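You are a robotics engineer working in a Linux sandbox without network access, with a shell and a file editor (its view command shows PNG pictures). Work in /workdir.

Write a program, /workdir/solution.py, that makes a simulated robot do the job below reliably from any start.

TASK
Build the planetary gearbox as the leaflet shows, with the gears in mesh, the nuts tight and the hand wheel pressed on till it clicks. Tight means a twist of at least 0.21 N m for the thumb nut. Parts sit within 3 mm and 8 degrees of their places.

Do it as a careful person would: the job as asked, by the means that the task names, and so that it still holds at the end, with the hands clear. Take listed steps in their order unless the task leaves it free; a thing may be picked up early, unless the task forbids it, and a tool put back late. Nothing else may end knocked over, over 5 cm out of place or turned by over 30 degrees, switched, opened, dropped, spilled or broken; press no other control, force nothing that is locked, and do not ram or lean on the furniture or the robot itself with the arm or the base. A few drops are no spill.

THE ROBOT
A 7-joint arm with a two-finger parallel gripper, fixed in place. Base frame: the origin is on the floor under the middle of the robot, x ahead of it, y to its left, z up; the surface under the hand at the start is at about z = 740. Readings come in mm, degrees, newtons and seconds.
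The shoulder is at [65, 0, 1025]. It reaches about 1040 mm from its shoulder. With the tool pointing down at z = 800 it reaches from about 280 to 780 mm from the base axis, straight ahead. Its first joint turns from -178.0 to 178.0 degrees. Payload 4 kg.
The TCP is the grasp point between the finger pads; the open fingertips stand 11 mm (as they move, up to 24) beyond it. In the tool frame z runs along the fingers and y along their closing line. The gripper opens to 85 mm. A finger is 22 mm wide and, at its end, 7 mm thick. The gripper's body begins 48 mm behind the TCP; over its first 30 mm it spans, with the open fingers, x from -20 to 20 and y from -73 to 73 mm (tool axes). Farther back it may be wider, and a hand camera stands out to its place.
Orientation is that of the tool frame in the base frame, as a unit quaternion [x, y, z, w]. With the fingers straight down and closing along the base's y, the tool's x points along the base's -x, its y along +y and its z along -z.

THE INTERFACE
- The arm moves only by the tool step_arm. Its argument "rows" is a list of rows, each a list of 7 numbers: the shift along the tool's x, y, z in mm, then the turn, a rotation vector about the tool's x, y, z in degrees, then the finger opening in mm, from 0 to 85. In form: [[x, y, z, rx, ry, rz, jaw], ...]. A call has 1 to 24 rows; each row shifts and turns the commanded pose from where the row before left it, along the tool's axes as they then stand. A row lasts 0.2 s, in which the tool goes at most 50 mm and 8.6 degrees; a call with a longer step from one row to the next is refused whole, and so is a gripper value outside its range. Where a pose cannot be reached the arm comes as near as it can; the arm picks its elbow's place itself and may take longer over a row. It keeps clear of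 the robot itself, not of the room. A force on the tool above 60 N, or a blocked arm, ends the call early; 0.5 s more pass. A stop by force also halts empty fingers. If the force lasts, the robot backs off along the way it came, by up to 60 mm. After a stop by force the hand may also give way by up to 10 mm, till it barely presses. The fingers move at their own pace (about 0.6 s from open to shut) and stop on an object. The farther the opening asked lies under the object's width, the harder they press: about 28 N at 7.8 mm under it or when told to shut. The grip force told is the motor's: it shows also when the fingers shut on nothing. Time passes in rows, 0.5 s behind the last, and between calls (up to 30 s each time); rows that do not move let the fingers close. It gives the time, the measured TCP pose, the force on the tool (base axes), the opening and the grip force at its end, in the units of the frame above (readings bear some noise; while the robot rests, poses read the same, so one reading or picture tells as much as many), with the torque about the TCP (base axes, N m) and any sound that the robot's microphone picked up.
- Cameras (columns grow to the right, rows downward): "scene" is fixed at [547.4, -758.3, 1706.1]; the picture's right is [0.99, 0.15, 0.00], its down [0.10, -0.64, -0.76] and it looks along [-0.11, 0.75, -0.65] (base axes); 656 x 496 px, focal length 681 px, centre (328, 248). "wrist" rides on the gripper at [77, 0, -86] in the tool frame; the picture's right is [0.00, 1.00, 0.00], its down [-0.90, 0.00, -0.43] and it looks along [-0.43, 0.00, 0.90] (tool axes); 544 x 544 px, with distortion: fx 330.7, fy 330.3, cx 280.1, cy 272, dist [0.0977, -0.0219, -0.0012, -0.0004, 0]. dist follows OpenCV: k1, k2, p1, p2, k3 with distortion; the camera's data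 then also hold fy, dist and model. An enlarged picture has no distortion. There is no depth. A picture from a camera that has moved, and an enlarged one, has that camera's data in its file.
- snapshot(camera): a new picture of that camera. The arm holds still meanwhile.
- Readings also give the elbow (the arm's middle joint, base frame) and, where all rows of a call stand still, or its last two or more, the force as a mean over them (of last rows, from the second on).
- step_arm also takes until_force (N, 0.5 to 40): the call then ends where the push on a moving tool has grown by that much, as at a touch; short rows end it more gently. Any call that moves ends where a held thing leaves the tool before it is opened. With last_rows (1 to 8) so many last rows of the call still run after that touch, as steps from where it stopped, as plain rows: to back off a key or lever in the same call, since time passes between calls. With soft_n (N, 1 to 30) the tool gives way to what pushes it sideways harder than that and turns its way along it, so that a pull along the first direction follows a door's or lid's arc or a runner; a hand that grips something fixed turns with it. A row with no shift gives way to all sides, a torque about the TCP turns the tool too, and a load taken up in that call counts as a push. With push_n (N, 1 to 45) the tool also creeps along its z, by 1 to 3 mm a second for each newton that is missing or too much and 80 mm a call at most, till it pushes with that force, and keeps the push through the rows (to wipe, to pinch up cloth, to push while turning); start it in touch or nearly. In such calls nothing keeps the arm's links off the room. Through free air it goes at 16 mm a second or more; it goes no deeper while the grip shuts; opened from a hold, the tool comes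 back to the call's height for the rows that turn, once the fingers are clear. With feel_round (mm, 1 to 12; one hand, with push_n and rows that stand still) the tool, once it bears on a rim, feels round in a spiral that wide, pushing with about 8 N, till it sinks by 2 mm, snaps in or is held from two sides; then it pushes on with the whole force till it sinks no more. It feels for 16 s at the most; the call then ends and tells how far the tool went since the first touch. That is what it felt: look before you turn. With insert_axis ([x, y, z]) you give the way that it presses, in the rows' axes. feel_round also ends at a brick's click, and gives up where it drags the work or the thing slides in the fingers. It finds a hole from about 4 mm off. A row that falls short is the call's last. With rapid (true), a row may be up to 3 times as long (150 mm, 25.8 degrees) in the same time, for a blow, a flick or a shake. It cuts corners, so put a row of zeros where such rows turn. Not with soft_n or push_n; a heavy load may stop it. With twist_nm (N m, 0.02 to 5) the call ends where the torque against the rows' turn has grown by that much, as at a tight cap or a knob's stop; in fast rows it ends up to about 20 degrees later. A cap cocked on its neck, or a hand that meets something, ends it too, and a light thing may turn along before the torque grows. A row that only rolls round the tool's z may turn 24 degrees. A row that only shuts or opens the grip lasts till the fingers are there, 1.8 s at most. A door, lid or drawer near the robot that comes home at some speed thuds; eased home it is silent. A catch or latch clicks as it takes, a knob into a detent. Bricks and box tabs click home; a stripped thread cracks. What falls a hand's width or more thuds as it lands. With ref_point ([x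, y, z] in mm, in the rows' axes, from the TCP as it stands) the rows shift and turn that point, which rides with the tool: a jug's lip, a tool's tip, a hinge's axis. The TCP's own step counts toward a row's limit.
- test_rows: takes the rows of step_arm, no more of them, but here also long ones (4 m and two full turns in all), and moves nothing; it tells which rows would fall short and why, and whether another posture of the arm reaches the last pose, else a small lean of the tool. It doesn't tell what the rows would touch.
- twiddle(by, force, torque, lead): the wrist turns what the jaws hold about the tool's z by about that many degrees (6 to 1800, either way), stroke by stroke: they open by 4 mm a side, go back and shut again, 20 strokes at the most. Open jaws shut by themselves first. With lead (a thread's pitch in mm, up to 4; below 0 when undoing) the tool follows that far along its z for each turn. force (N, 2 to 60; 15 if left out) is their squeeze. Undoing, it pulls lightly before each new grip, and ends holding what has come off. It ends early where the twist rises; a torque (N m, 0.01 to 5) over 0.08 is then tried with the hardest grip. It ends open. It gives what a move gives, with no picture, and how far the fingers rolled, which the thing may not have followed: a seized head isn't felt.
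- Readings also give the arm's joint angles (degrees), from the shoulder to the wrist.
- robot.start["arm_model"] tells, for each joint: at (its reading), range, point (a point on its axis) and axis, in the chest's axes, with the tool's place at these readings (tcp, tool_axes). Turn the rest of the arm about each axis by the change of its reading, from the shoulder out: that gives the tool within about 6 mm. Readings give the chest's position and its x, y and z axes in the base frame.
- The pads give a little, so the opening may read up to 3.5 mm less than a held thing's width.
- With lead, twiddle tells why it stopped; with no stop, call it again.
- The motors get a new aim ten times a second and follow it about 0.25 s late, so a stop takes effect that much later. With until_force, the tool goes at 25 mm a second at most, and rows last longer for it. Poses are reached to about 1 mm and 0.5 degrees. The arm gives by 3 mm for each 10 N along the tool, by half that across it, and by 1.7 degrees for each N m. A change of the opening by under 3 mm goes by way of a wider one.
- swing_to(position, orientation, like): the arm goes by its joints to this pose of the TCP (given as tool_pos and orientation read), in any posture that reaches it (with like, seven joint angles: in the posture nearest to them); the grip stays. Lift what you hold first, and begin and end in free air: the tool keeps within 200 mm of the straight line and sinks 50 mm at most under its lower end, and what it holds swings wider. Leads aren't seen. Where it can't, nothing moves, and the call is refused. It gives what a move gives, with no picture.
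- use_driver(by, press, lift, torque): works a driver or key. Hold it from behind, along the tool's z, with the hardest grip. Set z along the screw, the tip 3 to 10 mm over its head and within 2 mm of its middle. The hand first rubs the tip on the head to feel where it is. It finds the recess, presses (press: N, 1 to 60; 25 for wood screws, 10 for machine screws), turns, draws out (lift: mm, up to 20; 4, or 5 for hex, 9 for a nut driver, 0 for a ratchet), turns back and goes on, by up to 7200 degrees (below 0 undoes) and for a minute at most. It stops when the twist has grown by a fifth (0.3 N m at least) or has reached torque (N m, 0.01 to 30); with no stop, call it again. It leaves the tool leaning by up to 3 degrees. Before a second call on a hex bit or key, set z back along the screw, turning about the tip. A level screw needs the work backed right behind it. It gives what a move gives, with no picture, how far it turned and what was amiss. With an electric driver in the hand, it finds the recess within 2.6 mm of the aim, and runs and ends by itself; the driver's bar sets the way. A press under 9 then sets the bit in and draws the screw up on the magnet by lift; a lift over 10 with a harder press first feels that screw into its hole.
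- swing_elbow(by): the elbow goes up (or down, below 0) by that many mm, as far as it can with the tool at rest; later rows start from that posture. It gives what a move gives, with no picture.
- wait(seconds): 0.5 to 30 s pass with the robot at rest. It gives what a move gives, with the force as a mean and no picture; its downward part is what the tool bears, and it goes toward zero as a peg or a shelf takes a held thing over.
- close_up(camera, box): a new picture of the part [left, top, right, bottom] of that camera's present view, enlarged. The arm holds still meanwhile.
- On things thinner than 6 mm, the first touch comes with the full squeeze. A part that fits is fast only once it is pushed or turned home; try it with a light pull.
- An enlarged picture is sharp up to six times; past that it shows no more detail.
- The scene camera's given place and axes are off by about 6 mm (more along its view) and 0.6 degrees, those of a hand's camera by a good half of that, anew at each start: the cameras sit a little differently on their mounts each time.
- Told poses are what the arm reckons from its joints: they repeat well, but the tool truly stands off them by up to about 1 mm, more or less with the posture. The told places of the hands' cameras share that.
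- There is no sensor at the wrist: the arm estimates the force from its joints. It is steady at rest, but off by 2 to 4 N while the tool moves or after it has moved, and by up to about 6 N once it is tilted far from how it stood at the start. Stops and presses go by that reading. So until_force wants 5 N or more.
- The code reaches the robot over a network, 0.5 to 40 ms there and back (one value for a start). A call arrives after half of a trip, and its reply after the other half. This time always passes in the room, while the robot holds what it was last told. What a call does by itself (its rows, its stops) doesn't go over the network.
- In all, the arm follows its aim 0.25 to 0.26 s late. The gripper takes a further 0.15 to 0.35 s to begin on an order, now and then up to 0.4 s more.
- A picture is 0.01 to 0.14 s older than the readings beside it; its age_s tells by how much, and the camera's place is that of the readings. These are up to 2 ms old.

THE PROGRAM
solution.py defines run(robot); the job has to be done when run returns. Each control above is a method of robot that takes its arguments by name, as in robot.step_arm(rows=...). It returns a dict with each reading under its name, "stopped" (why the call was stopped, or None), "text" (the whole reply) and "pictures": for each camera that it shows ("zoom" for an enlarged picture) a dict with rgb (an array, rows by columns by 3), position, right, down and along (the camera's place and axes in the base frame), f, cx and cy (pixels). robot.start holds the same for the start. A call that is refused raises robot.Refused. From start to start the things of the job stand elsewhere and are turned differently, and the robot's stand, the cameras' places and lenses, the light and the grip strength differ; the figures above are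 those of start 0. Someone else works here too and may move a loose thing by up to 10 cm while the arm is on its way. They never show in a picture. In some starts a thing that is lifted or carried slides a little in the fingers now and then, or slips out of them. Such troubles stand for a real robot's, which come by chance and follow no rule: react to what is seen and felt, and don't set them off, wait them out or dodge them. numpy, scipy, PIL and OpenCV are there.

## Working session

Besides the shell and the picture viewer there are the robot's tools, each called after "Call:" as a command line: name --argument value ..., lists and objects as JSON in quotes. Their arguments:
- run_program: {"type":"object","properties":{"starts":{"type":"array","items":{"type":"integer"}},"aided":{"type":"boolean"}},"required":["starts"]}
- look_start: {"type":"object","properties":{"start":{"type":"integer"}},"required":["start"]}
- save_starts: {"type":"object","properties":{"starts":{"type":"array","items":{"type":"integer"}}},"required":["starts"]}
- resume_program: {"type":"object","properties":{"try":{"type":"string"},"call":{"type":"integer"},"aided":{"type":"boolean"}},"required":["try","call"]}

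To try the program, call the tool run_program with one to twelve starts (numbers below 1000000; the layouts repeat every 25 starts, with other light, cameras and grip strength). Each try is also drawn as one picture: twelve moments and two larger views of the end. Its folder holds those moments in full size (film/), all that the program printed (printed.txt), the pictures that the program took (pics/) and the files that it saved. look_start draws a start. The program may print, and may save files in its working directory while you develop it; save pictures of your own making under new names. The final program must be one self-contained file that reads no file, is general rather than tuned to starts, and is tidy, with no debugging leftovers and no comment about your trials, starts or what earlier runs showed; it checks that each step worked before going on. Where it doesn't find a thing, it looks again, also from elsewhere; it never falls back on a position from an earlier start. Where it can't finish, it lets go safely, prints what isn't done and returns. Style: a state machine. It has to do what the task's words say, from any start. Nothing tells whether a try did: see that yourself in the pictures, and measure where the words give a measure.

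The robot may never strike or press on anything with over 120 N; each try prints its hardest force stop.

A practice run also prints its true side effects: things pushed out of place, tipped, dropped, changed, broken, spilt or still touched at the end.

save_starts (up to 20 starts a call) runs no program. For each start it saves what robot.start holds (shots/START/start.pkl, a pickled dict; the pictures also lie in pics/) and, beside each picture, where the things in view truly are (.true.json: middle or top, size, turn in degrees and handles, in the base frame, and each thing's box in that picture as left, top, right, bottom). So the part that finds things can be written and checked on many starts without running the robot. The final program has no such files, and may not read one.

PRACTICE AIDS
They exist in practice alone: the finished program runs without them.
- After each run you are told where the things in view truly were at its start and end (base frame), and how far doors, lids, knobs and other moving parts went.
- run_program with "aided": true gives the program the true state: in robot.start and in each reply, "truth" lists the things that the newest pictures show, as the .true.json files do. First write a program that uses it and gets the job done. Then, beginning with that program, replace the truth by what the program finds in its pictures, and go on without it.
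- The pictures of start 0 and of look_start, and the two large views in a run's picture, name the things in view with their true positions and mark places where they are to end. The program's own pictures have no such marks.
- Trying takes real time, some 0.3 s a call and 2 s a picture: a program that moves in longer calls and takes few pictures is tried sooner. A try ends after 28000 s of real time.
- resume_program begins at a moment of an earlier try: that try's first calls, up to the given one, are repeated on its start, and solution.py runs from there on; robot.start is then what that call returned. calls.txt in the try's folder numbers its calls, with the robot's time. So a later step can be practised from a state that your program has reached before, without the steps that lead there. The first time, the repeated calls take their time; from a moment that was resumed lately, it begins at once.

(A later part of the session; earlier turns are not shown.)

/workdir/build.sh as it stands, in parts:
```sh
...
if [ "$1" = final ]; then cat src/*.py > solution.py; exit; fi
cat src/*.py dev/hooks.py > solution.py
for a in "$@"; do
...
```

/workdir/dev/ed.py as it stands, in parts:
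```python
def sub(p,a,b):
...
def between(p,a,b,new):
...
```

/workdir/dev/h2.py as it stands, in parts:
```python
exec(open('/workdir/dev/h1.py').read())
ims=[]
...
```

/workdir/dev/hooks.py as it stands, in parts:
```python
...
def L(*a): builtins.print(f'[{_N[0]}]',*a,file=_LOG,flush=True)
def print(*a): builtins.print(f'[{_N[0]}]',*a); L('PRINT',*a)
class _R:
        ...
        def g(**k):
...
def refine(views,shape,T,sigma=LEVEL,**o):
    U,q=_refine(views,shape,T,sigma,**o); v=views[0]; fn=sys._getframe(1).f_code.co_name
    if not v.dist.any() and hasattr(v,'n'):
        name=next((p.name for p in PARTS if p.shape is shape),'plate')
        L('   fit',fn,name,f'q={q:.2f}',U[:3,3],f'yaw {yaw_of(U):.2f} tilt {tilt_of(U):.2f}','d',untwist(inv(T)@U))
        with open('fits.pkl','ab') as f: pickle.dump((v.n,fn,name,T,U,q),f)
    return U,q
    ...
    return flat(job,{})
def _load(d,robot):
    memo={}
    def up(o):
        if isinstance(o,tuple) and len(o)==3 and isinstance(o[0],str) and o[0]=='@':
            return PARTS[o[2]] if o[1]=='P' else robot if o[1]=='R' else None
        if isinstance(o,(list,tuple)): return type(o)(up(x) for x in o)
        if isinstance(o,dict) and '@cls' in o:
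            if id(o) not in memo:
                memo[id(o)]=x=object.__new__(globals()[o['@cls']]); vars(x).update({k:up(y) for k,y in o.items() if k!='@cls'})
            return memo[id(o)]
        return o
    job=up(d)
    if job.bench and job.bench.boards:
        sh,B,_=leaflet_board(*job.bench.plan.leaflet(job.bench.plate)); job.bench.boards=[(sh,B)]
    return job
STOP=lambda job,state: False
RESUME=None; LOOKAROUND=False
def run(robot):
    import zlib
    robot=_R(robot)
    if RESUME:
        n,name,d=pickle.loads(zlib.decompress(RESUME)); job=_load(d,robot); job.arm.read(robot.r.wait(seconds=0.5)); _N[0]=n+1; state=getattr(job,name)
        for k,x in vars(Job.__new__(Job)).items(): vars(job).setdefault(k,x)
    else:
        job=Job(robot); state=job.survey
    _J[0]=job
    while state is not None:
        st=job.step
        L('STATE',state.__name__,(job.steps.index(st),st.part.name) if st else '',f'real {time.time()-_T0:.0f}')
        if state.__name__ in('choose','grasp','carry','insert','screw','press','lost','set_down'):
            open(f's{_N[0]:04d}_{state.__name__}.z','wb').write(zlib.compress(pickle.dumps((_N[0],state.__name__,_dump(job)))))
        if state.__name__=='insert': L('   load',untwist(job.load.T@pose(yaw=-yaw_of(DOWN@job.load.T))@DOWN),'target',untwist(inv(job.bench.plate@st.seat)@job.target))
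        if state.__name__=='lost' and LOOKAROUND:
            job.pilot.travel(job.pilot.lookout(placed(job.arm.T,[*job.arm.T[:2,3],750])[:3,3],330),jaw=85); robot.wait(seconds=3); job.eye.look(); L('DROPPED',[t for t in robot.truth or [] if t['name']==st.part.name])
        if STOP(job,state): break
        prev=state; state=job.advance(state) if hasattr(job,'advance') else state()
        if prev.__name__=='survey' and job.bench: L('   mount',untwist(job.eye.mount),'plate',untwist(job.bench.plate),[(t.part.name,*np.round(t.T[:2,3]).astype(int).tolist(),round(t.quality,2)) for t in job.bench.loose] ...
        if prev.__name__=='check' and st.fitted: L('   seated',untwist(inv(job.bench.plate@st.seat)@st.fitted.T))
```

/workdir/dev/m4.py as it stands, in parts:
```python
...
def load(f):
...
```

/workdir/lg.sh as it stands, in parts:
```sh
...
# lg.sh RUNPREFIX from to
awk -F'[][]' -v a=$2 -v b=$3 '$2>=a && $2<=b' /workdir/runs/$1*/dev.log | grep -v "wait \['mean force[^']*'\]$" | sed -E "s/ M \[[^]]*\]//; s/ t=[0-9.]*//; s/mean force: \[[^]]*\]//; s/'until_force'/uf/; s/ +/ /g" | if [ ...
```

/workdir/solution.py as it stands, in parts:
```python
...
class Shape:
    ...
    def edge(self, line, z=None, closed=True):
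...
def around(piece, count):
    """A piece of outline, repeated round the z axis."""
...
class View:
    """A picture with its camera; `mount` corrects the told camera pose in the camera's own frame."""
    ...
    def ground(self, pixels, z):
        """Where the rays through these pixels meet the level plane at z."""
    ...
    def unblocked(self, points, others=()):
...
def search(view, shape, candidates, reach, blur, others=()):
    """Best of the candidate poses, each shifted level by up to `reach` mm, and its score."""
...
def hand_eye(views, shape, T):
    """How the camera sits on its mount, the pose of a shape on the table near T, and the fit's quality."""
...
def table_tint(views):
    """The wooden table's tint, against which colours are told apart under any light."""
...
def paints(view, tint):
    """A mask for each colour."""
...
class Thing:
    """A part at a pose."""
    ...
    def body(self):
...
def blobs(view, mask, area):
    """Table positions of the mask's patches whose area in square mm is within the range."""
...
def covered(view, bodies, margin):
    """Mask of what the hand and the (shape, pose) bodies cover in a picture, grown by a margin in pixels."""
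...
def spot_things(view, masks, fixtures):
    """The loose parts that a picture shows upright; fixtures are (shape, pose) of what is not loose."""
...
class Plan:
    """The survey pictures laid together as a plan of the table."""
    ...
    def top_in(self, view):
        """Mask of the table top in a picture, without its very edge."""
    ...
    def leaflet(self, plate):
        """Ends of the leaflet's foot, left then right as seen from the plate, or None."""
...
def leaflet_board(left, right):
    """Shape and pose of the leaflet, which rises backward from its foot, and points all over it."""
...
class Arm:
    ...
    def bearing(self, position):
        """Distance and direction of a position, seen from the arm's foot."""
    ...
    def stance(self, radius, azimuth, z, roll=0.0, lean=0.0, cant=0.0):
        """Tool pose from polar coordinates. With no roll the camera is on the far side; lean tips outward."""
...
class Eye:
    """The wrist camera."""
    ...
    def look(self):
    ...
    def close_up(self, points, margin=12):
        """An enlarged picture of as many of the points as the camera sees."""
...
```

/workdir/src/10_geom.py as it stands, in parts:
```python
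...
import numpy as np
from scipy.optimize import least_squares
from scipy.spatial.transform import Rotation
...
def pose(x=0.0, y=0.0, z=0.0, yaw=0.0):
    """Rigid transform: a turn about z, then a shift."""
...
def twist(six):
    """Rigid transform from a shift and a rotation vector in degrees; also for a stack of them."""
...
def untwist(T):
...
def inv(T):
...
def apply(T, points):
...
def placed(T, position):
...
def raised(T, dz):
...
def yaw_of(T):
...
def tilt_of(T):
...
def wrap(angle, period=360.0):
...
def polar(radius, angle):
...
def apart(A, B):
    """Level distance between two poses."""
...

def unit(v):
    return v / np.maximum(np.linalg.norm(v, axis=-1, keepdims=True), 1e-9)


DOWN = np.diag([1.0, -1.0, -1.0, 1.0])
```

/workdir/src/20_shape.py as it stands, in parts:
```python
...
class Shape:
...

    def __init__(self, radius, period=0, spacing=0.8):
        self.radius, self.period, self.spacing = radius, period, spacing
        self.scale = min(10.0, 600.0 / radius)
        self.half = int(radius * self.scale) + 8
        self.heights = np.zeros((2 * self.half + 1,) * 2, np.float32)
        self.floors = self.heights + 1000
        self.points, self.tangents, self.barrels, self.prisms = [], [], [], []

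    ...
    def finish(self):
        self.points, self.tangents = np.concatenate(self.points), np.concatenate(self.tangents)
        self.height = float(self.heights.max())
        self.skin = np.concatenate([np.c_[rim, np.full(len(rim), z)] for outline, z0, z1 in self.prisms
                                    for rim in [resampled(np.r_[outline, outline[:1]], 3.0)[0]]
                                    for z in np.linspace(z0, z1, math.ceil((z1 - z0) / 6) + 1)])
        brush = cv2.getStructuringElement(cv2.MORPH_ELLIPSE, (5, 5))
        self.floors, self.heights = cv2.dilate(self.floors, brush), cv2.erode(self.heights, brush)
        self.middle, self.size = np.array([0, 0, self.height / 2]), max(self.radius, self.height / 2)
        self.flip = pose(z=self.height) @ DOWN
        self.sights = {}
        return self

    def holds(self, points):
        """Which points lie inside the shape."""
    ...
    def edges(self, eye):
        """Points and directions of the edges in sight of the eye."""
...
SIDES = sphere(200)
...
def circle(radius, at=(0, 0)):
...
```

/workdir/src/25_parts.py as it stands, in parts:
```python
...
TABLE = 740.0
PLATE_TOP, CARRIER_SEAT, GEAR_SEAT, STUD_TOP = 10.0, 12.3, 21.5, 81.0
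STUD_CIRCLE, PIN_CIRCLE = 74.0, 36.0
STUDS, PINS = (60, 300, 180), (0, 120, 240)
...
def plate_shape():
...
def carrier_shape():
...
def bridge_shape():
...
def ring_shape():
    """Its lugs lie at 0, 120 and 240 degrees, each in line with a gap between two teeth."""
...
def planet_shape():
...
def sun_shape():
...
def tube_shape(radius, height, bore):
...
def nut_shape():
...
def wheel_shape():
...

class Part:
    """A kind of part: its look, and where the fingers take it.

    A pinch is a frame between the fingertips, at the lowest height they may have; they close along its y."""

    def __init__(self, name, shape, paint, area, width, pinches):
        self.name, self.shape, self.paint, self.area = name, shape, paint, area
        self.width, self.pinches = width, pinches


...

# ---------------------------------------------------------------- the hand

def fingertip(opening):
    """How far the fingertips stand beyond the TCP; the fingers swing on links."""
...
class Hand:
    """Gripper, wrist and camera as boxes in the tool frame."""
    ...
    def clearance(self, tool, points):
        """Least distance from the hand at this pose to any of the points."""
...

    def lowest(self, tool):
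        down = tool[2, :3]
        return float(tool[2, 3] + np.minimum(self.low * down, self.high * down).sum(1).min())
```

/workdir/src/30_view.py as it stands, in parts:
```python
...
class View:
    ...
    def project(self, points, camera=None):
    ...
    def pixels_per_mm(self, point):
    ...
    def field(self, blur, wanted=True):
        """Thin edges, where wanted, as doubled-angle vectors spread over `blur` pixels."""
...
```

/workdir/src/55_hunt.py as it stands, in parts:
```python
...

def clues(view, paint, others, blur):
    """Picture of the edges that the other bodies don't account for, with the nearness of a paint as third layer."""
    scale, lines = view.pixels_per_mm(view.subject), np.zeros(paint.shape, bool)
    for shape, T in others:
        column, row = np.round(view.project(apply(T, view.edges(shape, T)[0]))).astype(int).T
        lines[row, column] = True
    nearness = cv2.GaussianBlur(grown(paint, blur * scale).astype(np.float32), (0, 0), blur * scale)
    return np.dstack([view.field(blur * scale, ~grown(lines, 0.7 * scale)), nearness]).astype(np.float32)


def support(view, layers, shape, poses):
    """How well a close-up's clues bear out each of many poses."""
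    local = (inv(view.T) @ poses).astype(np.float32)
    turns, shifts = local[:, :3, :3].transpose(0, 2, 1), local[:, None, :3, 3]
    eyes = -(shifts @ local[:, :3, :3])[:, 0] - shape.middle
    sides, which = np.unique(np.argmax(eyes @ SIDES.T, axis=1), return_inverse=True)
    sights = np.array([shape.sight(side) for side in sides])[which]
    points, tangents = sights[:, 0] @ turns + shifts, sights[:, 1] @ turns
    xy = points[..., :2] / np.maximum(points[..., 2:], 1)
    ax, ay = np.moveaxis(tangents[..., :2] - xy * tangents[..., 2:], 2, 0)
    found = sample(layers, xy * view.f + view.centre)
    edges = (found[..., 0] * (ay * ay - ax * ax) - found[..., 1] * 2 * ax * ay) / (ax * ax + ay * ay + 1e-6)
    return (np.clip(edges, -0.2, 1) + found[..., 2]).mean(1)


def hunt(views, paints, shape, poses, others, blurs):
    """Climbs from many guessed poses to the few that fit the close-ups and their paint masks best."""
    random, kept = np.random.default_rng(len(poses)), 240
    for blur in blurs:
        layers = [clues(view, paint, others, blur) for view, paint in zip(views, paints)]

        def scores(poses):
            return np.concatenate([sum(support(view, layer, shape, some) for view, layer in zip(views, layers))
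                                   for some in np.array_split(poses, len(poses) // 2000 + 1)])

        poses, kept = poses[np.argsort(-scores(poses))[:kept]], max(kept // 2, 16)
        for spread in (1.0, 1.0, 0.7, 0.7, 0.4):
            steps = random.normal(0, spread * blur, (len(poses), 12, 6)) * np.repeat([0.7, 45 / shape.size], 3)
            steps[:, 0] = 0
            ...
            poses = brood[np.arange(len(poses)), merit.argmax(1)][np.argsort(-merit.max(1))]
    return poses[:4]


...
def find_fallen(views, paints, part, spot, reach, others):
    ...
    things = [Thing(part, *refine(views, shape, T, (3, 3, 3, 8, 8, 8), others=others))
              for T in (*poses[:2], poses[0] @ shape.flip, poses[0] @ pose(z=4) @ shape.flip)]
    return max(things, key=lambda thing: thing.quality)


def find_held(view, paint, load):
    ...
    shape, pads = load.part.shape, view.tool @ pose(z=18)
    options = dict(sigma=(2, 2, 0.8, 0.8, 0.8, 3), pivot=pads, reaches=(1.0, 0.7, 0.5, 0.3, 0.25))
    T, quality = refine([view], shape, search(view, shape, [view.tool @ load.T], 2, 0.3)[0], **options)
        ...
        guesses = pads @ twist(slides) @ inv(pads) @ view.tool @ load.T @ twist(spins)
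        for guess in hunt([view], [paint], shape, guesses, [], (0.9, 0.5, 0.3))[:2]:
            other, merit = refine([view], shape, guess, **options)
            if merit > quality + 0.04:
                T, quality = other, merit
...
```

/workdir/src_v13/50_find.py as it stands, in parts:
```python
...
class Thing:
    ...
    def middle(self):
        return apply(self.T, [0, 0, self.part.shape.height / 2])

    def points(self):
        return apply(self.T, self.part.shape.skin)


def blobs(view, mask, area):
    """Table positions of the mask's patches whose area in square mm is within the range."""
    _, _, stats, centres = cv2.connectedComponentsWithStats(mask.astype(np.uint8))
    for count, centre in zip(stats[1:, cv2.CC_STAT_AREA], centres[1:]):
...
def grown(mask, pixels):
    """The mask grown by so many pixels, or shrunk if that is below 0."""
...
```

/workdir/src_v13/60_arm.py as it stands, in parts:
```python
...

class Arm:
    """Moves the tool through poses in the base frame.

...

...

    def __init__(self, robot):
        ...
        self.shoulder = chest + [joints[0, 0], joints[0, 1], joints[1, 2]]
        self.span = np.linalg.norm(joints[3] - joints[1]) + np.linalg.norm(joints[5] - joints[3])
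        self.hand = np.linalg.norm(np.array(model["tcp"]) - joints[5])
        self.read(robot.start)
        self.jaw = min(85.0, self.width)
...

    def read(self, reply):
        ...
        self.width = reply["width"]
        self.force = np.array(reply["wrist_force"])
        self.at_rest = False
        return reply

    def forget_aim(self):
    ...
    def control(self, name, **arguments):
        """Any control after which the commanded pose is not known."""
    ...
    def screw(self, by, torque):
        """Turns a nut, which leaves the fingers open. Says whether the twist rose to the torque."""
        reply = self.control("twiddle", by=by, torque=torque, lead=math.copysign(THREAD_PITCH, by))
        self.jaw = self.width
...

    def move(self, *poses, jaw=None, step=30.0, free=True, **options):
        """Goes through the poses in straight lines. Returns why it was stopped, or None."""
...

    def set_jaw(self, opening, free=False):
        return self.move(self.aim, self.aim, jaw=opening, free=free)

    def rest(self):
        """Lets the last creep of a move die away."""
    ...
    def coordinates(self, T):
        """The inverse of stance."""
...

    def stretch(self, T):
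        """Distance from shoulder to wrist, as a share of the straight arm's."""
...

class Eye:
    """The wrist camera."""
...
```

View /workdir/tmp/a.png

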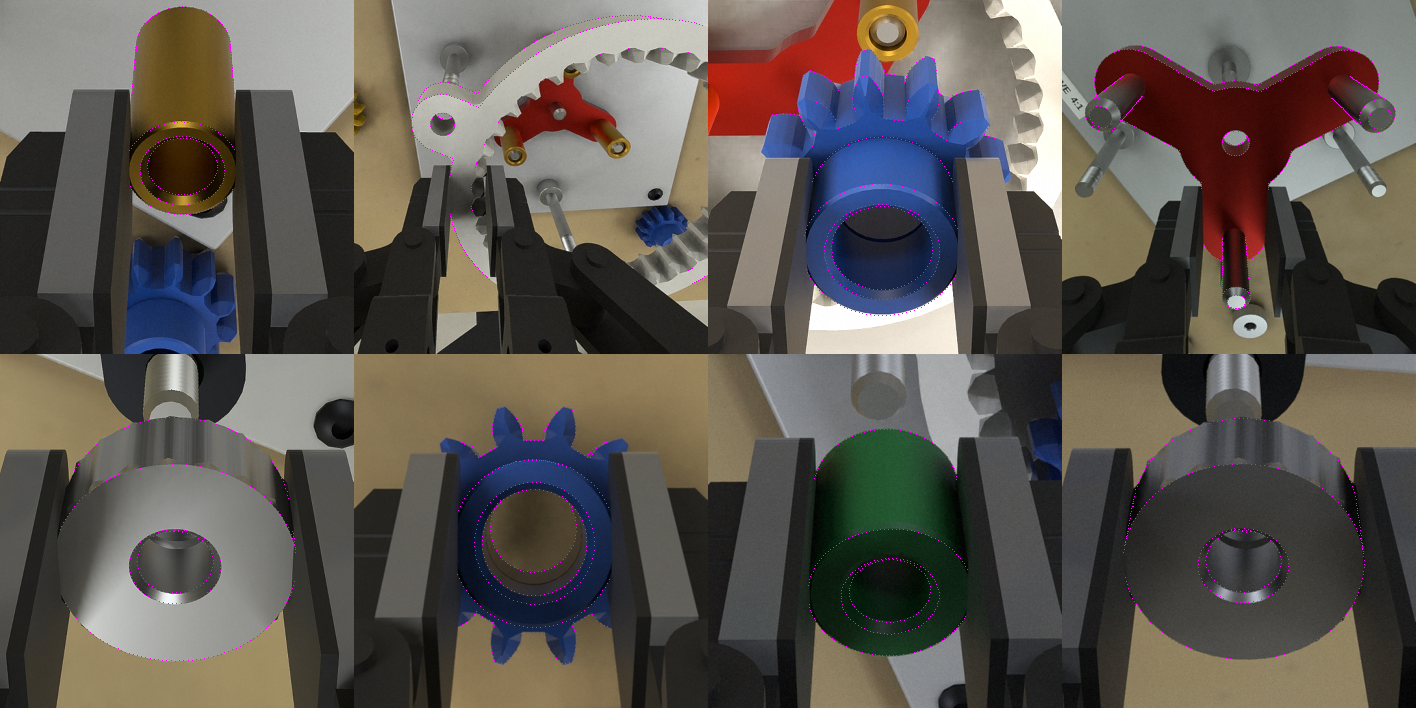

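```bash
cd /workdir && for s in 29 33 35 53; do awk '/STATE insert \(16/,0' runs/013_start$s/dev.log | grep -v "wait\|load\|offset" | sed -E "s/ M \[[^]]*\]//; s/ t=[0-9.]*//; s/mean force: \[[^]]*\]//; s/'until_force'/uf/; s/ +/ /g; s/ q \[[^]]*\]//" | head -13 | cut -c1-160; done; grep -h "heard" runs/013_*/dev.log | sed -E 's/.*(heard: [a-z, ]*).*/\1/' | sort | uniq -c; grep -c "heard: snap" runs/013_*/dev.log
```

```text
[500] STATE insert (16, 'hand wheel') real 786
[501] mv2 [417.7, 346.7, 862.9] F [-0.1, -1.4, 3.0] w 39.1 29.1 
[502] mv10 {uf: 9} [417.9, 346.7, 842.7] F [-1.5, 0.2, 5.0] w 39.1 28.9 
[502] STATE press (16, 'hand wheel') real 789
[503] mv2 [417.8, 346.6, 840.3] F [-2.0, -0.3, 1.3] w 47.3 0.0 | heard: snap
[504] mv3 [417.2, 346.2, 871.1] F [0.1, 1.2, -0.8] w 47.3 0.1 
[505] mv1 [417.7, 346.0, 869.4] F [-0.1, 1.8, 1.3] w 8.7 0.0 
[506] mv2 [417.7, 346.0, 869.4] F [0.2, 1.8, 1.3] w 8.7 0.0 
[507] mv21 {uf: 10} [417.7, 346.2, 860.7] F [-0.5, -0.4, 1.4] w 8.7 0.0 stopped in row 16: TOUCH
[509] mv20 {uf: 10} [418.0, 346.5, 860.7] F [-1.4, 0.5, 0.9] w 8.7 0.0 stopped in row 7: TOUCH
[511] mv21 {uf: 10} [417.4, 346.2, 860.8] F [-0.9, 1.1, 2.7] w 8.7 0.1 stopped in row 6: TOUCH
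[513] mv21 {uf: 10} [417.8, 346.5, 860.8] F [-1.0, 1.7, 0.5] w 8.7 0.1 stopped in row 9: TOUCH
[515] mv3 [417.5, 346.2, 891.0] F [0.2, 0.7, -0.6] w 8.7 0.1 
[627] STATE insert (16, 'hand wheel') real 958
[628] mv2 [414.9, 417.0, 862.5] F [0.0, -1.8, -0.2] w 40.0 23.4 
[629] mv10 {uf: 9} [415.6, 416.7, 842.9] F [0.1, -2.1, 5.7] w 40.0 22.6 
[629] STATE press (16, 'hand wheel') real 961
[630] mv2 [415.5, 416.6, 843.1] F [0.9, -1.1, 0.1] w 47.9 0.0 
[631] mv4 [415.1, 416.4, 870.0] F [1.9, -1.2, -1.4] w 47.9 0.1 
[632] mv1 [415.3, 416.6, 868.8] F [2.2, -1.4, -0.7] w 8.1 0.0 
[633] mv2 [415.4, 416.6, 868.9] F [1.9, -1.2, -0.7] w 8.1 0.0 
[634] mv21 {uf: 10} [415.8, 416.9, 859.9] F [0.2, -1.9, 0.9] w 8.1 0.1 stopped in row 17: TOUCH
[636] mv21 {uf: 10} [415.5, 416.9, 858.8] F [1.1, -1.0, -0.5] w 8.1 0.0 heard: snap | stopped in row 8: TOUCH
[638] mv21 {uf: 10} [415.1, 417.2, 858.8] F [0.0, -1.4, -0.3] w 8.1 0.0 stopped in row 9: TOUCH
[640] mv21 {uf: 10} [415.5, 416.8, 858.8] F [0.3, -2.0, -0.3] w 8.1 0.0 stopped in row 8: TOUCH
[642] mv4 [415.2, 416.3, 889.3] F [-0.2, -1.6, -1.3] w 8.1 0.0 
[528] STATE insert (16, 'hand wheel') real 807
[529] mv2 [522.5, 381.7, 863.2] F [1.4, 1.3, 0.6] w 38.7 40.3 
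[530] mv10 {uf: 9} [522.9, 381.9, 842.7] F [1.1, 0.7, 4.6] w 38.7 40.2 
[530] STATE press (16, 'hand wheel') real 812
[531] mv2 [522.5, 381.9, 840.0] F [1.7, -0.6, 1.7] w 47.6 0.2 
[532] mv4 [522.3, 381.6, 870.7] F [0.4, 0.5, 1.1] w 47.6 0.1 
[533] mv1 [523.2, 382.1, 869.7] F [0.3, 0.5, -0.3] w 7.5 0.0 
[534] mv2 [523.2, 382.1, 869.8] F [0.4, 0.7, 0.0] w 7.5 0.1 
[535] mv20 {uf: 10} [523.7, 382.5, 860.7] F [-0.1, -0.6, 2.3] w 7.5 0.0 stopped in row 16: TOUCH
[537] mv20 {uf: 10} [523.9, 382.9, 859.8] F [0.7, 0.1, 1.3] w 7.5 0.1 heard: snap | stopped in row 9: TOUCH
[539] mv20 {uf: 10} [523.7, 382.6, 859.5] F [1.1, 0.5, 0.8] w 7.5 0.1 stopped in row 9: TOUCH
[541] mv20 {uf: 10} [524.1, 382.8, 859.5] F [0.7, -0.4, 1.2] w 7.5 0.0 stopped in row 8: TOUCH
[543] mv3 [523.4, 382.0, 890.3] F [1.6, -0.6, 0.5] w 7.5 0.2 
[555] STATE insert (16, 'hand wheel') real 868
[556] mv2 [417.0, 417.8, 863.4] F [-1.4, 0.0, -2.1] w 38.6 37.8 
[557] mv10 {uf: 9} [417.3, 418.2, 842.7] F [-1.9, -1.0, 4.5] w 38.6 38.4 
[557] STATE press (16, 'hand wheel') real 872
[558] mv2 [417.3, 418.2, 842.8] F [-1.0, -0.1, -1.0] w 48.0 0.0 
[559] mv3 [416.6, 417.6, 870.2] F [-0.9, -0.7, -2.1] w 48.0 0.1 
[560] mv1 [416.5, 417.6, 870.0] F [-0.9, -1.2, -1.6] w 7.4 0.1 
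[561] mv2 [416.5, 417.6, 870.0] F [-1.1, -1.2, -1.4] w 7.4 0.1 
[562] mv20 {uf: 10} [417.1, 418.1, 859.6] F [0.2, -0.8, -1.0] w 7.4 0.0 heard: snap | stopped in row 18: TOUCH
[564] mv21 {uf: 10} [417.3, 418.1, 859.6] F [-0.2, -0.5, -2.5] w 7.4 0.1 stopped in row 10: TOUCH
[566] mv21 {uf: 10} [417.0, 418.0, 859.6] F [-1.2, -1.5, -2.2] w 7.4 0.1 stopped in row 9: TOUCH
[568] mv20 {uf: 10} [417.3, 418.1, 859.5] F [-1.2, -1.4, -2.5] w 7.4 0.1 stopped in row 9: TOUCH
[570] mv4 [416.3, 417.8, 889.7] F [0.2, -0.8, -2.6] w 7.4 0.1 
      1 heard: snap
      8 heard: snap 
      1 heard: thud
      2 heard: thud 
runs/013_start25/dev.log:0
runs/013_start29/dev.log:1
runs/013_start30/dev.log:1
runs/013_start31/dev.log:0
runs/013_start32/dev.log:1
runs/013_start33/dev.log:1
runs/013_start34/dev.log:1
runs/013_start35/dev.log:1
runs/013_start36/dev.log:0
runs/013_start51/dev.log:1
runs/013_start52/dev.log:1
runs/013_start53/dev.log:1
```

```bash
cd /workdir && cat > dev/t.py <<'E'
exec(open('/workdir/dev/ed.py').read())
sub('10_geom.py','from scipy.optimize import least_squares','from scipy.optimize import least_squares, linear_sum_assignment')
sub('20_shape.py','''        self.sights = {}
''','''        probes = np.random.default_rng(0).uniform([-1, -1, 0], 1, (600, 3)) * [self.radius, self.radius, self.height]
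        self.bulk = probes[self.holds(probes)][:20]
        self.sights = {}
''')
f='25_parts.py'
between(f,"class Part:","# ---------------------------------------------------------------- the hand",'''class Pinch:
    """A line on a part for the pads to bear on. It runs up the z of a frame, along whose y they close."""

    def __init__(self, T, width, length):
        self.T, self.width, self.length = T, width, length

    def tool(self, lean, depth=9.0, rise=0.0):
        """Tool pose, leaning about the closing line, with the fingertips `depth` past the line and `rise` up it."""
        angle = math.radians(abs(lean))
        pivot = twist([0, 0, rise + depth * math.cos(angle) + 11 * math.sin(angle), 0, -lean, 0])
        return self.T @ pivot @ pose(z=fingertip(self.width) - depth) @ DOWN

    def hold(self, tool):
        """How many mm of the line lie between the pads."""
        x, _, z = apply(inv(tool) @ self.T, np.outer(np.arange(0.5, self.length), [0, 0, 1])).T
        return int(((np.abs(x) < 10.6) & (np.abs(z - fingertip(self.width) + 18) < 17.6)).sum())


def all_round(z, width, length, every=15):
    return [Pinch(pose(z=z, yaw=yaw), width, length) for yaw in range(0, 360, every)]


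def end_to_end(height):
    return [Pinch(pose(z=height / 2, yaw=yaw) @ twist([0, 0, 0, side, 0, 0]) @ pose(z=-5.5), height, 12)
            for yaw in range(0, 360, 60) for side in (-90, 90)]


def across_arms(*radii):
    """On each of three arms, with the hub on the camera's side."""
    return [Pinch(pose(yaw=yaw) @ pose(radius, 0, 1.5, 180), 22, 7.5) for yaw in PINS for radius in radii]


def on_ring_wall(*teeth):
    """Over the teeth at these angles either side of each lug."""
    return [Pinch(pose(yaw=lug + way * tooth) @ pose(58.2, 0, 1.5, side), 15.5, 14)
            for lug, way, tooth, side in itertools.product(PINS, (-1, 1), teeth, (-90, 90))]


class Part:
    """A kind of part: its look, the pinches it can be fitted by, and makeshifts for getting it out of a corner."""

    def __init__(self, name, shape, paint, area, pinches, makeshifts=(), reversible=False):
        self.name, self.shape, self.paint, self.area = name, shape, paint, area
        self.pinches, self.makeshifts, self.reversible = pinches, makeshifts, reversible


PLATE = plate_shape()
OVER_TEETH = all_round(3, 41, 10, every=30)
CARRIER = Part("planet carrier", carrier_shape(), "red", (1200, 4500), across_arms(28), across_arms(38))
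BUSH = Part("planet bush", tube_shape(7, 30, 4.3), "gold", (50, 700), all_round(9, 14, 21), end_to_end(30), True)
RING = Part("ring gear", ring_shape(), "grey", (3500, 9500), on_ring_wall(25), on_ring_wall(45, 55))
PLANET = Part("planet gear", planet_shape(), "blue", (450, 2000), all_round(17.7, 23, 12), OVER_TEETH + end_to_end(30))
SUN = Part("sun gear", sun_shape(), "gold", (450, 1900), all_round(33, 14, 22), OVER_TEETH + all_round(19, 14, 22))
SPACER = Part("spacer", tube_shape(9, 20, 4.45), "green", (110, 750), all_round(3, 18, 17), end_to_end(20), True)
BRIDGE = Part("bearing bridge", bridge_shape(), "grey", (3000, 8500), across_arms(29), across_arms(48))
NUT = Part("thumb nut", nut_shape(), "grey", (220, 1000), all_round(3, 27.5, 11), end_to_end(14))
WHEEL = Part("hand wheel", wheel_shape(), "orange", (500, 2100), all_round(3, 38.5, 13), end_to_end(19.3))
PARTS = (RING, BRIDGE, CARRIER, SUN, PLANET, WHEEL, SPACER, BUSH, NUT)


''')
f='55_hunt.py'
between(f,"def clues(","def support(",'''def novelty(view, others):
    """Mask of the pixels that lie off the edges of the other bodies."""
    novel = np.ones(view.size[::-1], np.uint8)
    for shape, T in others:
        width = round(0.8 * view.pixels_per_mm(T[:3, 3]))
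        for pixel in np.round(view.project(apply(T, view.edges(shape, T, others)[0]))).astype(int).tolist():
            cv2.circle(novel, pixel, width, 0, cv2.FILLED)
    return novel


def clues(view, novel, paint, blur):
    """A picture's novel edges and, as a third layer, the nearness of a paint, spread over `blur` pixels."""
    nearness = cv2.GaussianBlur(grown(paint, blur).astype(np.float32), (0, 0), blur)
    return np.dstack([view.field(blur, novel), nearness])


''')
between(f,"def hunt(","        poses, kept =",'''def overlap(shape, poses, others):
    """For each pose, the share of the shape that would be inside the table or the other bodies."""
    points = shape.bulk @ poses[:, :3, :3].transpose(0, 2, 1) + poses[:, None, :3, 3]
    inside = [other.holds(apply(inv(T), points)) for other, T in others]
    return np.any([points[..., 2] < TABLE - 1, *inside], axis=0).mean(1)


def hunt(views, paints, shape, poses, others, blurs):
    """Climbs from many guessed poses to those that fit the close-ups and their paint masks best."""
    random, kept = np.random.default_rng(0), 240
    novels, middle = [novelty(view, others) for view in views], np.median(poses[:, :3, 3], axis=0)
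    for blur in blurs:
        layers = [clues(view, novel, paint, blur * view.pixels_per_mm(middle))
                  for view, novel, paint in zip(views, novels, paints)]

        def scores(many):
            return np.concatenate([np.mean([support(*clue, shape, some) for clue in zip(views, layers)], axis=0)
                                   - overlap(shape, some, others)
                                   for some in np.array_split(many, len(many) // 2000 + 1)])

''')
sub(f,"    return poses[:4]\n","    return poses[:2]\n")
sub(f,"(*poses[:2], poses[0]","(*poses, poses[0]")
sub(f,"(0.9, 0.5, 0.3))[:2]:","(0.9, 0.5, 0.3)):")
sub(f,"merit > quality + 0.04","merit > quality + 0.08")
sub(f,"sigma=(2, 2, 0.8, 0.8, 0.8, 3)","sigma=(2, 2, 0.6, 0.7, 0.7, 3)")
sub(f,"""    return max(things, key=lambda thing: thing.quality)
""","""    thing = max(things, key=lambda thing: thing.quality)
    if part.reversible and tilt_of(thing.T) > 90:
        thing.T = thing.T @ shape.flip
    return thing
""")
f='50_find.py'
sub(f,"apply(self.T, [0, 0, self.part.shape.height / 2])","apply(self.T, self.part.shape.middle)")
sub(f,"""        return apply(self.T, self.part.shape.skin)
""","""        return apply(self.T, self.part.shape.skin)

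    def standing(self):
        \"\"\"Whether it stands upright on the table.\"\"\"
        return tilt_of(self.T) < 4 and self.T[2, 3] < TABLE + 2.5
""")
f='60_arm.py'
sub(f,"class Arm:",'''class Slipped(Exception):
    """The fingers have lost what they held."""


class Blocked(Exception):
    """The arm did not get where it was sent."""


class Arm:''')
between(f,"        self.span =","        self.read(robot.start)",'''        self.upper_arm, self.forearm = np.linalg.norm(joints[[3, 5]] - joints[[1, 3]], axis=1)
        self.hand = np.linalg.norm(np.array(model["tcp"]) - joints[5])
        self.wrist_limit = model["range"][5][1]
        self.held, self.heard = 0.0, ""
''')
sub(f,"""        self.force = np.array(reply["wrist_force"])
        self.at_rest = False
""","""        self.heard += "".join(line for line in reply["text"].splitlines() if line.startswith("heard"))
        self.at_rest = False
        if self.width < self.held - 6:
            self.held = 0.0
            self.forget_aim()
            raise Slipped("slipped from the fingers")
""")
sub(f,"""        reply = self.control("twiddle",""","""        self.held = 0.0
        reply = self.control("twiddle",""")
between(f,"    def set_jaw(","    def rest(",'''    def glide(self, *poses, **options):
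        """A move through free air, which has to arrive."""
        stopped = self.move(*poses, **options)
        if stopped or np.abs(untwist(inv(self.T) @ poses[-1])).max() > 4:
            raise Blocked(stopped or "the arm fell short")

    def feel(self, dz, force, step=2.5):
        """Goes straight up or down until the force has grown by so much; says whether it has."""
        return self.move(raised(self.aim, dz), step=step, until_force=force, free=False) is not None

    def set_jaw(self, opening, free=False):
        self.held = 0.0
        self.move(self.aim, self.aim, jaw=opening, free=free)

    def pinch(self, width):
        """Shuts the fingers hard on a thing of this width; says whether it is between them."""
        self.set_jaw(max(0.0, width - 10))
        self.held = width if -4.5 < self.width - width < 3 else 0.0
        return self.held > 0

''')
s=open('src/'+f).read(); i=s.index("    def stretch("); j=s.index("class Eye:")
open('src/'+f,'w').write(s[:i]+'''    def strain(self, T):
        """How far a pose asks too much of the arm's length or of its wrist; 0 if it is within reach."""
        way = T[:3, 3] - self.hand * T[:3, 2] - self.shoulder
        span, full = float(np.linalg.norm(way)), self.upper_arm + self.forearm
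        if not 0.37 * full < span < 0.984 * full:
            return max(0.37 * full - span, span - 0.984 * full) + 1
        droop = math.acos((self.forearm ** 2 + span ** 2 - self.upper_arm ** 2) / (2 * self.forearm * span))
        pitch = math.asin(way[2] / span) - droop
        forearm = np.r_[unit(way[:2]) * math.cos(pitch), math.sin(pitch)]
        bend = math.degrees(math.acos(np.clip(forearm @ T[:3, 2], -1, 1)))
        return max(0.0, bend + 8 - self.wrist_limit, abs(self.coordinates(T)[3]) - self.ROLL)


'''+s[j:])
sub(f,"** 2\n\n    def __init__","** 2\n    ROLL = 136.0\n\n    def __init__")
E
python3 dev/t.py; python3 - <<'E'
import pickle,glob
f=glob.glob('/workdir/shots/*/start.pkl')[0]; d=pickle.load(open(f,'rb')); print(d.keys()); print(d['arm_model']['range'])
E
```

```text
dict_keys(['stopped', 'text', 'clock', 'tool_pos', 'orientation', 'wrist_force', 'torque', 'width', 'finger_force', 'joint angles', 'elbow', 'chest position', 'chest axes', 'pictures', 'arm_model'])
[[-175.0, 175.0], [-126.0, 126.0], [-175.0, 175.0], [2.0, 145.0], [-175.0, 175.0], [-117.0, 117.0], [-175.0, 175.0]]
```

```bash
cd /workdir && cat > src/70_bench.py <<'E'


# ---------------------------------------------------------------- the work place


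class Step:
    """One part to fit: its seat in the plate's frame, and how far above that it meets its pin or stud."""

    def __init__(self, part, radius, angle, z, entry):
        self.part, self.depth = part, entry - z
        self.seat = pose(yaw=angle) @ pose(radius, 0, z)
        self.done = False


def leaflet_steps():
    return [Step(CARRIER, 0, 0, CARRIER_SEAT, 34),
            *(Step(BUSH, PIN_CIRCLE, angle, GEAR_SEAT, 50) for angle in PINS),
            Step(RING, 0, 60, GEAR_SEAT, STUD_TOP),
            *(Step(PLANET, PIN_CIRCLE, angle, GEAR_SEAT, 51) for angle in PINS),
            Step(SUN, 0, 15, GEAR_SEAT, 37),
            *(Step(SPACER, STUD_CIRCLE, angle, 37.5, STUD_TOP) for angle in STUDS),
            Step(BRIDGE, 0, 60, 57.5, STUD_TOP),
            *(Step(NUT, STUD_CIRCLE, angle, 66.5, STUD_TOP) for angle in STUDS),
            Step(WHEEL, 0, 0, 77.8, 88)]


class Bench:
    """What is known of the table and the things on it."""

    def __init__(self, plan, tint, plate):
        self.plan, self.tint, self.plate = plan, tint, plate
        self.loose, self.fitted = [], []
        self.boards, self.board_points = [], np.zeros((0, 3))
        foot = plan.leaflet(plate)
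        if foot is not None:
            *board, self.board_points = leaflet_board(*foot)
            self.boards = [tuple(board)]

    def built(self, but=None):
        """(shape, pose) of the plate and the parts already on it."""
        return [(PLATE, self.plate)] + [thing.body() for thing in self.fitted if thing is not but]

    def obstacles(self, but=None):
        deck = np.array(list(itertools.product(range(-96, 97, 12), range(-96, 97, 12), [PLATE_TOP - 2])))
        things = [thing.points() for thing in self.loose + self.fitted if thing is not but]
        return np.concatenate([self.board_points, apply(self.plate, np.r_[PLATE.skin, deck]), *things])

    def off_plate(self, spot):
        """How far a spot lies outside the plate's edge."""
        return float(np.abs(apply(inv(self.plate), spot)[:2]).max()) - 100

    def in_the_open(self, spot):
        """Whether a spot is on the table and not under the leaflet."""
        return self.plan.inside(spot) > 8 and not len(near(self.board_points, spot, 14))

    def masks(self, view):
        """A picture's colour masks, with the grey one cleared of the floor and of thin fringes."""
        masks = paints(view, self.tint)
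        masks["grey"] = grown(grown(masks["grey"] & self.plan.top_in(view), -1), 1)
        return masks

    def strangers(self, view):
        """(paint, spot) of the patches on the table that no known thing accounts for."""
        masks, things, found = self.masks(view), self.loose + self.fitted, []
        for paint in sorted({part.paint for part in PARTS}):
            alike = [thing.body() for thing in things if paint in (thing.part.paint, "grey")]
            known = covered(view, self.boards + alike + [(PLATE, self.plate)] * (paint == "grey"), 4)
            spots = blobs(view, masks[paint] & ~known, (200 if paint == "grey" else 70, 12000))
            found += [(paint, spot) for spot in spots if self.in_the_open(spot)]
        return found

    def update(self, view):
        """Brings the list of loose things in line with a picture; returns those that it shows."""
        masks = self.masks(view)
        seen = spot_things(view, masks, self.built() + self.boards)
        seen = [thing for thing in seen if self.in_the_open(thing.middle())]

        def gone(old):
            if any(old.part is new.part and apart(old.T, new.T) < 15 + old.part.shape.radius for new in seen):
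                return True
            points = old.points()
            if not view.unblocked(points, self.boards).all() or unit(view.T[:3, 3] - old.middle())[2] < 0.6:
                return False
            column, row = np.round(view.project(points)).astype(int).T
            return masks[old.part.paint][row, column].mean() < 0.08

        self.loose = [old for old in self.loose if not gone(old)] + seen
        return seen


# ---------------------------------------------------------------- planning


class Grip:
    """A way to hold a part, and the tilt at which the hand can then put it on the table."""

    def __init__(self, part, pinch, tool, opening, tilt):
        self.tool, self.width, self.opening, self.tilt = tool, pinch.width, opening, tilt
        self.fits = pinch in part.pinches and np.allclose(tool, pinch.tool(0))
        tipped = twist([0, 0, 0, *unit(np.cross([0, 0, 1], tool[:3, 2])) * tilt]) @ pose(*-part.shape.middle)
        self.rest = raised(tipped, -apply(tipped, part.shape.skin)[:, 2].min())


class Pilot:
    """Chooses poses and ways for the hand that it can reach and that keep it clear of things."""

    CRUISE, CARRY = TABLE + 103.0, TABLE + 40.0

    def __init__(self, arm, eye, bench):
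        self.arm, self.eye, self.bench = arm, eye, bench
        self.random, self.variety = np.random.default_rng(0), 0.0

    def whim(self):
        """A random cost, so that a choice that has failed is not made over and over."""
        return self.random.uniform(0, self.variety)

    def above(self, T):
        """The pose raised until the hand passes over everything but the leaflet."""
        return raised(T, max(0.0, self.CRUISE - Hand(0).lowest(T)))

    def afloat(self, T, load, points):
        """The pose at the least height at which hand and load are well clear of the points."""
        hand, middle = Hand(self.arm.width), apply(T, load.middle())
        needed = near(points, middle, load.part.shape.size + 22)[:, 2].max(initial=0) + 18
        T = raised(T, max(needed, self.CARRY) - min(hand.lowest(T), apply(T, load.points())[:, 2].min()))
        while hand.clearance(T, points) < 10:
            T = raised(T, 8)
        return T

    def crossing(self, goal, stride, load=None):
        """Poses that lead from high over the tool to high over the goal, bent round the leaflet where need be."""
        arm, hand, board = self.arm, Hand(85), self.bench.board_points
        start, end = arm.coordinates(self.above(arm.aim)), arm.coordinates(self.above(goal))
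        wound = arm.reply["joint angles"][6]
        start[3] = wound + wrap(start[3] - wound)
        shares = np.linspace(0, 1, math.ceil(max(np.abs(end - start) / [stride, stride / 10, 40, 7, 7, 7]) + 1.01))
        bends = np.minimum(1, 4 * np.minimum(shares, 1 - shares))

        def room(T):
            brushes = load is not None and len(near(board, apply(T, load.middle()), load.part.shape.size + 15))
            return 0.0 if brushes else hand.clearance(T, board)

        ways = []
        for inward, upward in ((0, 0), (60, 0), (120, 0), (200, 0), (120, 120), (120, 240)):
            line = start + np.outer(shares, end - start) + np.outer(bends, [-inward, 0, upward, 0, 0, 0])
            way = [arm.stance(*point) for point in line]
            ways.append((min(map(room, way[1:-1]), default=40.0), way))
            if ways[-1][0] > 15:
                break
        return max(ways, key=lambda way: way[0])[1]

    def travel(self, goal, jaw=85):
        """Takes the empty hand up, across and down to the goal."""
        way = self.crossing(goal, 40)
        if jaw > self.arm.jaw + 3 and way[0][2, 3] > self.arm.aim[2, 3] + 5:
            self.arm.glide(way[0], step=45)
        self.arm.glide(*way, goal, jaw=jaw, step=45)

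    def carry(self, goal, load):
        """Brings the load over the goal, at an easy pace and no higher than need be."""
        points = self.bench.obstacles()
        way = [self.afloat(T, load, points) for T in self.crossing(goal, 20, load)]
        heights = [max(T[2, 3] for T in way[max(0, k - 1):k + 2]) for k in range(len(way))]
        self.arm.glide(*(raised(T, z - T[2, 3]) for T, z in zip(way, heights)), way[-1], step=26)

    def lookout(self, spot, distance, side=None):
        """A pose from which the camera has the spot in free view: from above, or aslant from a side (degrees)."""
        radius, azimuth = self.arm.bearing(spot)
        sighted = apply(self.eye.told, distance * unit(np.array([0, -0.25 * (side is None), 1])))
        options = []
        for roll, lean in itertools.product((0, -45, 45, -90, 90, -130, 130), range(-10, 60, 5)):
            T = self.arm.stance(radius, azimuth, 0, roll, lean)
            T = self.above(placed(T, spot - T[:3, :3] @ sighted))
            cost = abs(lean) + (abs(roll) / 10 if side is None else abs(roll - side) / 2) + self.whim()
            cost += 3 * max(0, 30 - Hand(85).clearance(T, self.bench.board_points)) + 200 * self.arm.strain(T)
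            options.append((cost, T))
        return min(options, key=lambda option: option[0])[1]

    def holds_on(self, thing):
        """(cost, end, pinch, lean, tilt) of the ways to come at a thing; those that need no regrip are cheapest."""
        part, holds = thing.part, []
        ends = [thing.T, thing.T @ part.shape.flip] if part.reversible and not thing.standing() else [thing.T]
        for end, pinch in itertools.product(ends, (*part.pinches, *part.makeshifts)):
            frame, whim = end @ pinch.T, self.whim() + 120 * (pinch not in part.pinches)
            for lean in range(-176, 177, 4):
                back = np.array([-math.sin(math.radians(lean)), 0, math.cos(math.radians(lean))])
                slant, askew = np.degrees(np.arccos(np.clip([frame[2, :3] @ back, pinch.T[2, :3] @ back], -1, 1)))
                for tilt in (0, 12, 24, 90, 180):
                    if max(slant, abs(askew - tilt)) < 57 and (tilt == 0 or askew > 36):
                        cost = slant + max(slant, abs(askew - tilt)) + 25 * (askew > 1) + 3 * tilt
                        holds.append((cost + 120 * abs(frame[2, 1]) * (askew > 1) + whim, end, pinch, lean, tilt))
        return sorted(holds, key=lambda hold: hold[0])

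    def grip(self, thing):
        """The best grip on a loose thing, or None. A reversible thing is labelled anew if that suits better."""
        arm, part = self.arm, thing.part
        points, own = near(self.bench.obstacles(but=thing), thing.middle(), 300), thing.points()
        floor = TABLE + PLATE_TOP * (self.bench.off_plate(thing.middle()) < 0)
        least, best = math.inf, None
        for cost, end, pinch, lean, tilt in self.holds_on(thing):
            if cost > least:
                break
            for depth, rise, spare in itertools.product((9, 6, 3, 0, -3) if lean else (9,), (0, 4, 8), (16, 8, 5)):
                tool = pinch.tool(lean, depth, rise)
                T, hand, shut = end @ tool, Hand(pinch.width + spare), Hand(pinch.width + 2)
                roll, _, cant = arm.coordinates(T)[3:]
                total = cost + abs(roll) / 15 + abs(cant) / 4 + 4 * rise + (9 - depth) / 2 + 250 / spare ** 2
                if total > least or min(hand.lowest(T), shut.lowest(T)) < floor + 0.7 or pinch.hold(tool) < 6:
                    continue
                if arm.strain(T) or arm.strain(self.above(T)):
                    break
                grip = Grip(part, pinch, tool, pinch.width + spare, tilt)
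                if shut.lowest(grip.rest @ tool) < 0.3 or shut.clearance(T, own) == 0 and part is not RING:
                    continue
                room = hand.descent(T, points)
                total += 2 * max(0, 12 - room) + 30 * max(0, 3 - room)
                if total < least and room > 0.5 and hand.descent(T, own) > 1:
                    least, best, thing.T = total, grip, end
        return best

    def fitting_room(self, T, load):
        """How much room the hand has at a tool pose on the plate; 0 if it is out of reach."""
        if self.arm.strain(T) or self.arm.strain(raised(T, 80)):
            return 0.0
        return Hand(self.arm.held + 9).descent(T, near(self.bench.obstacles(), apply(T, load.middle()), 260))

    def fitting_pose(self, seat, load):
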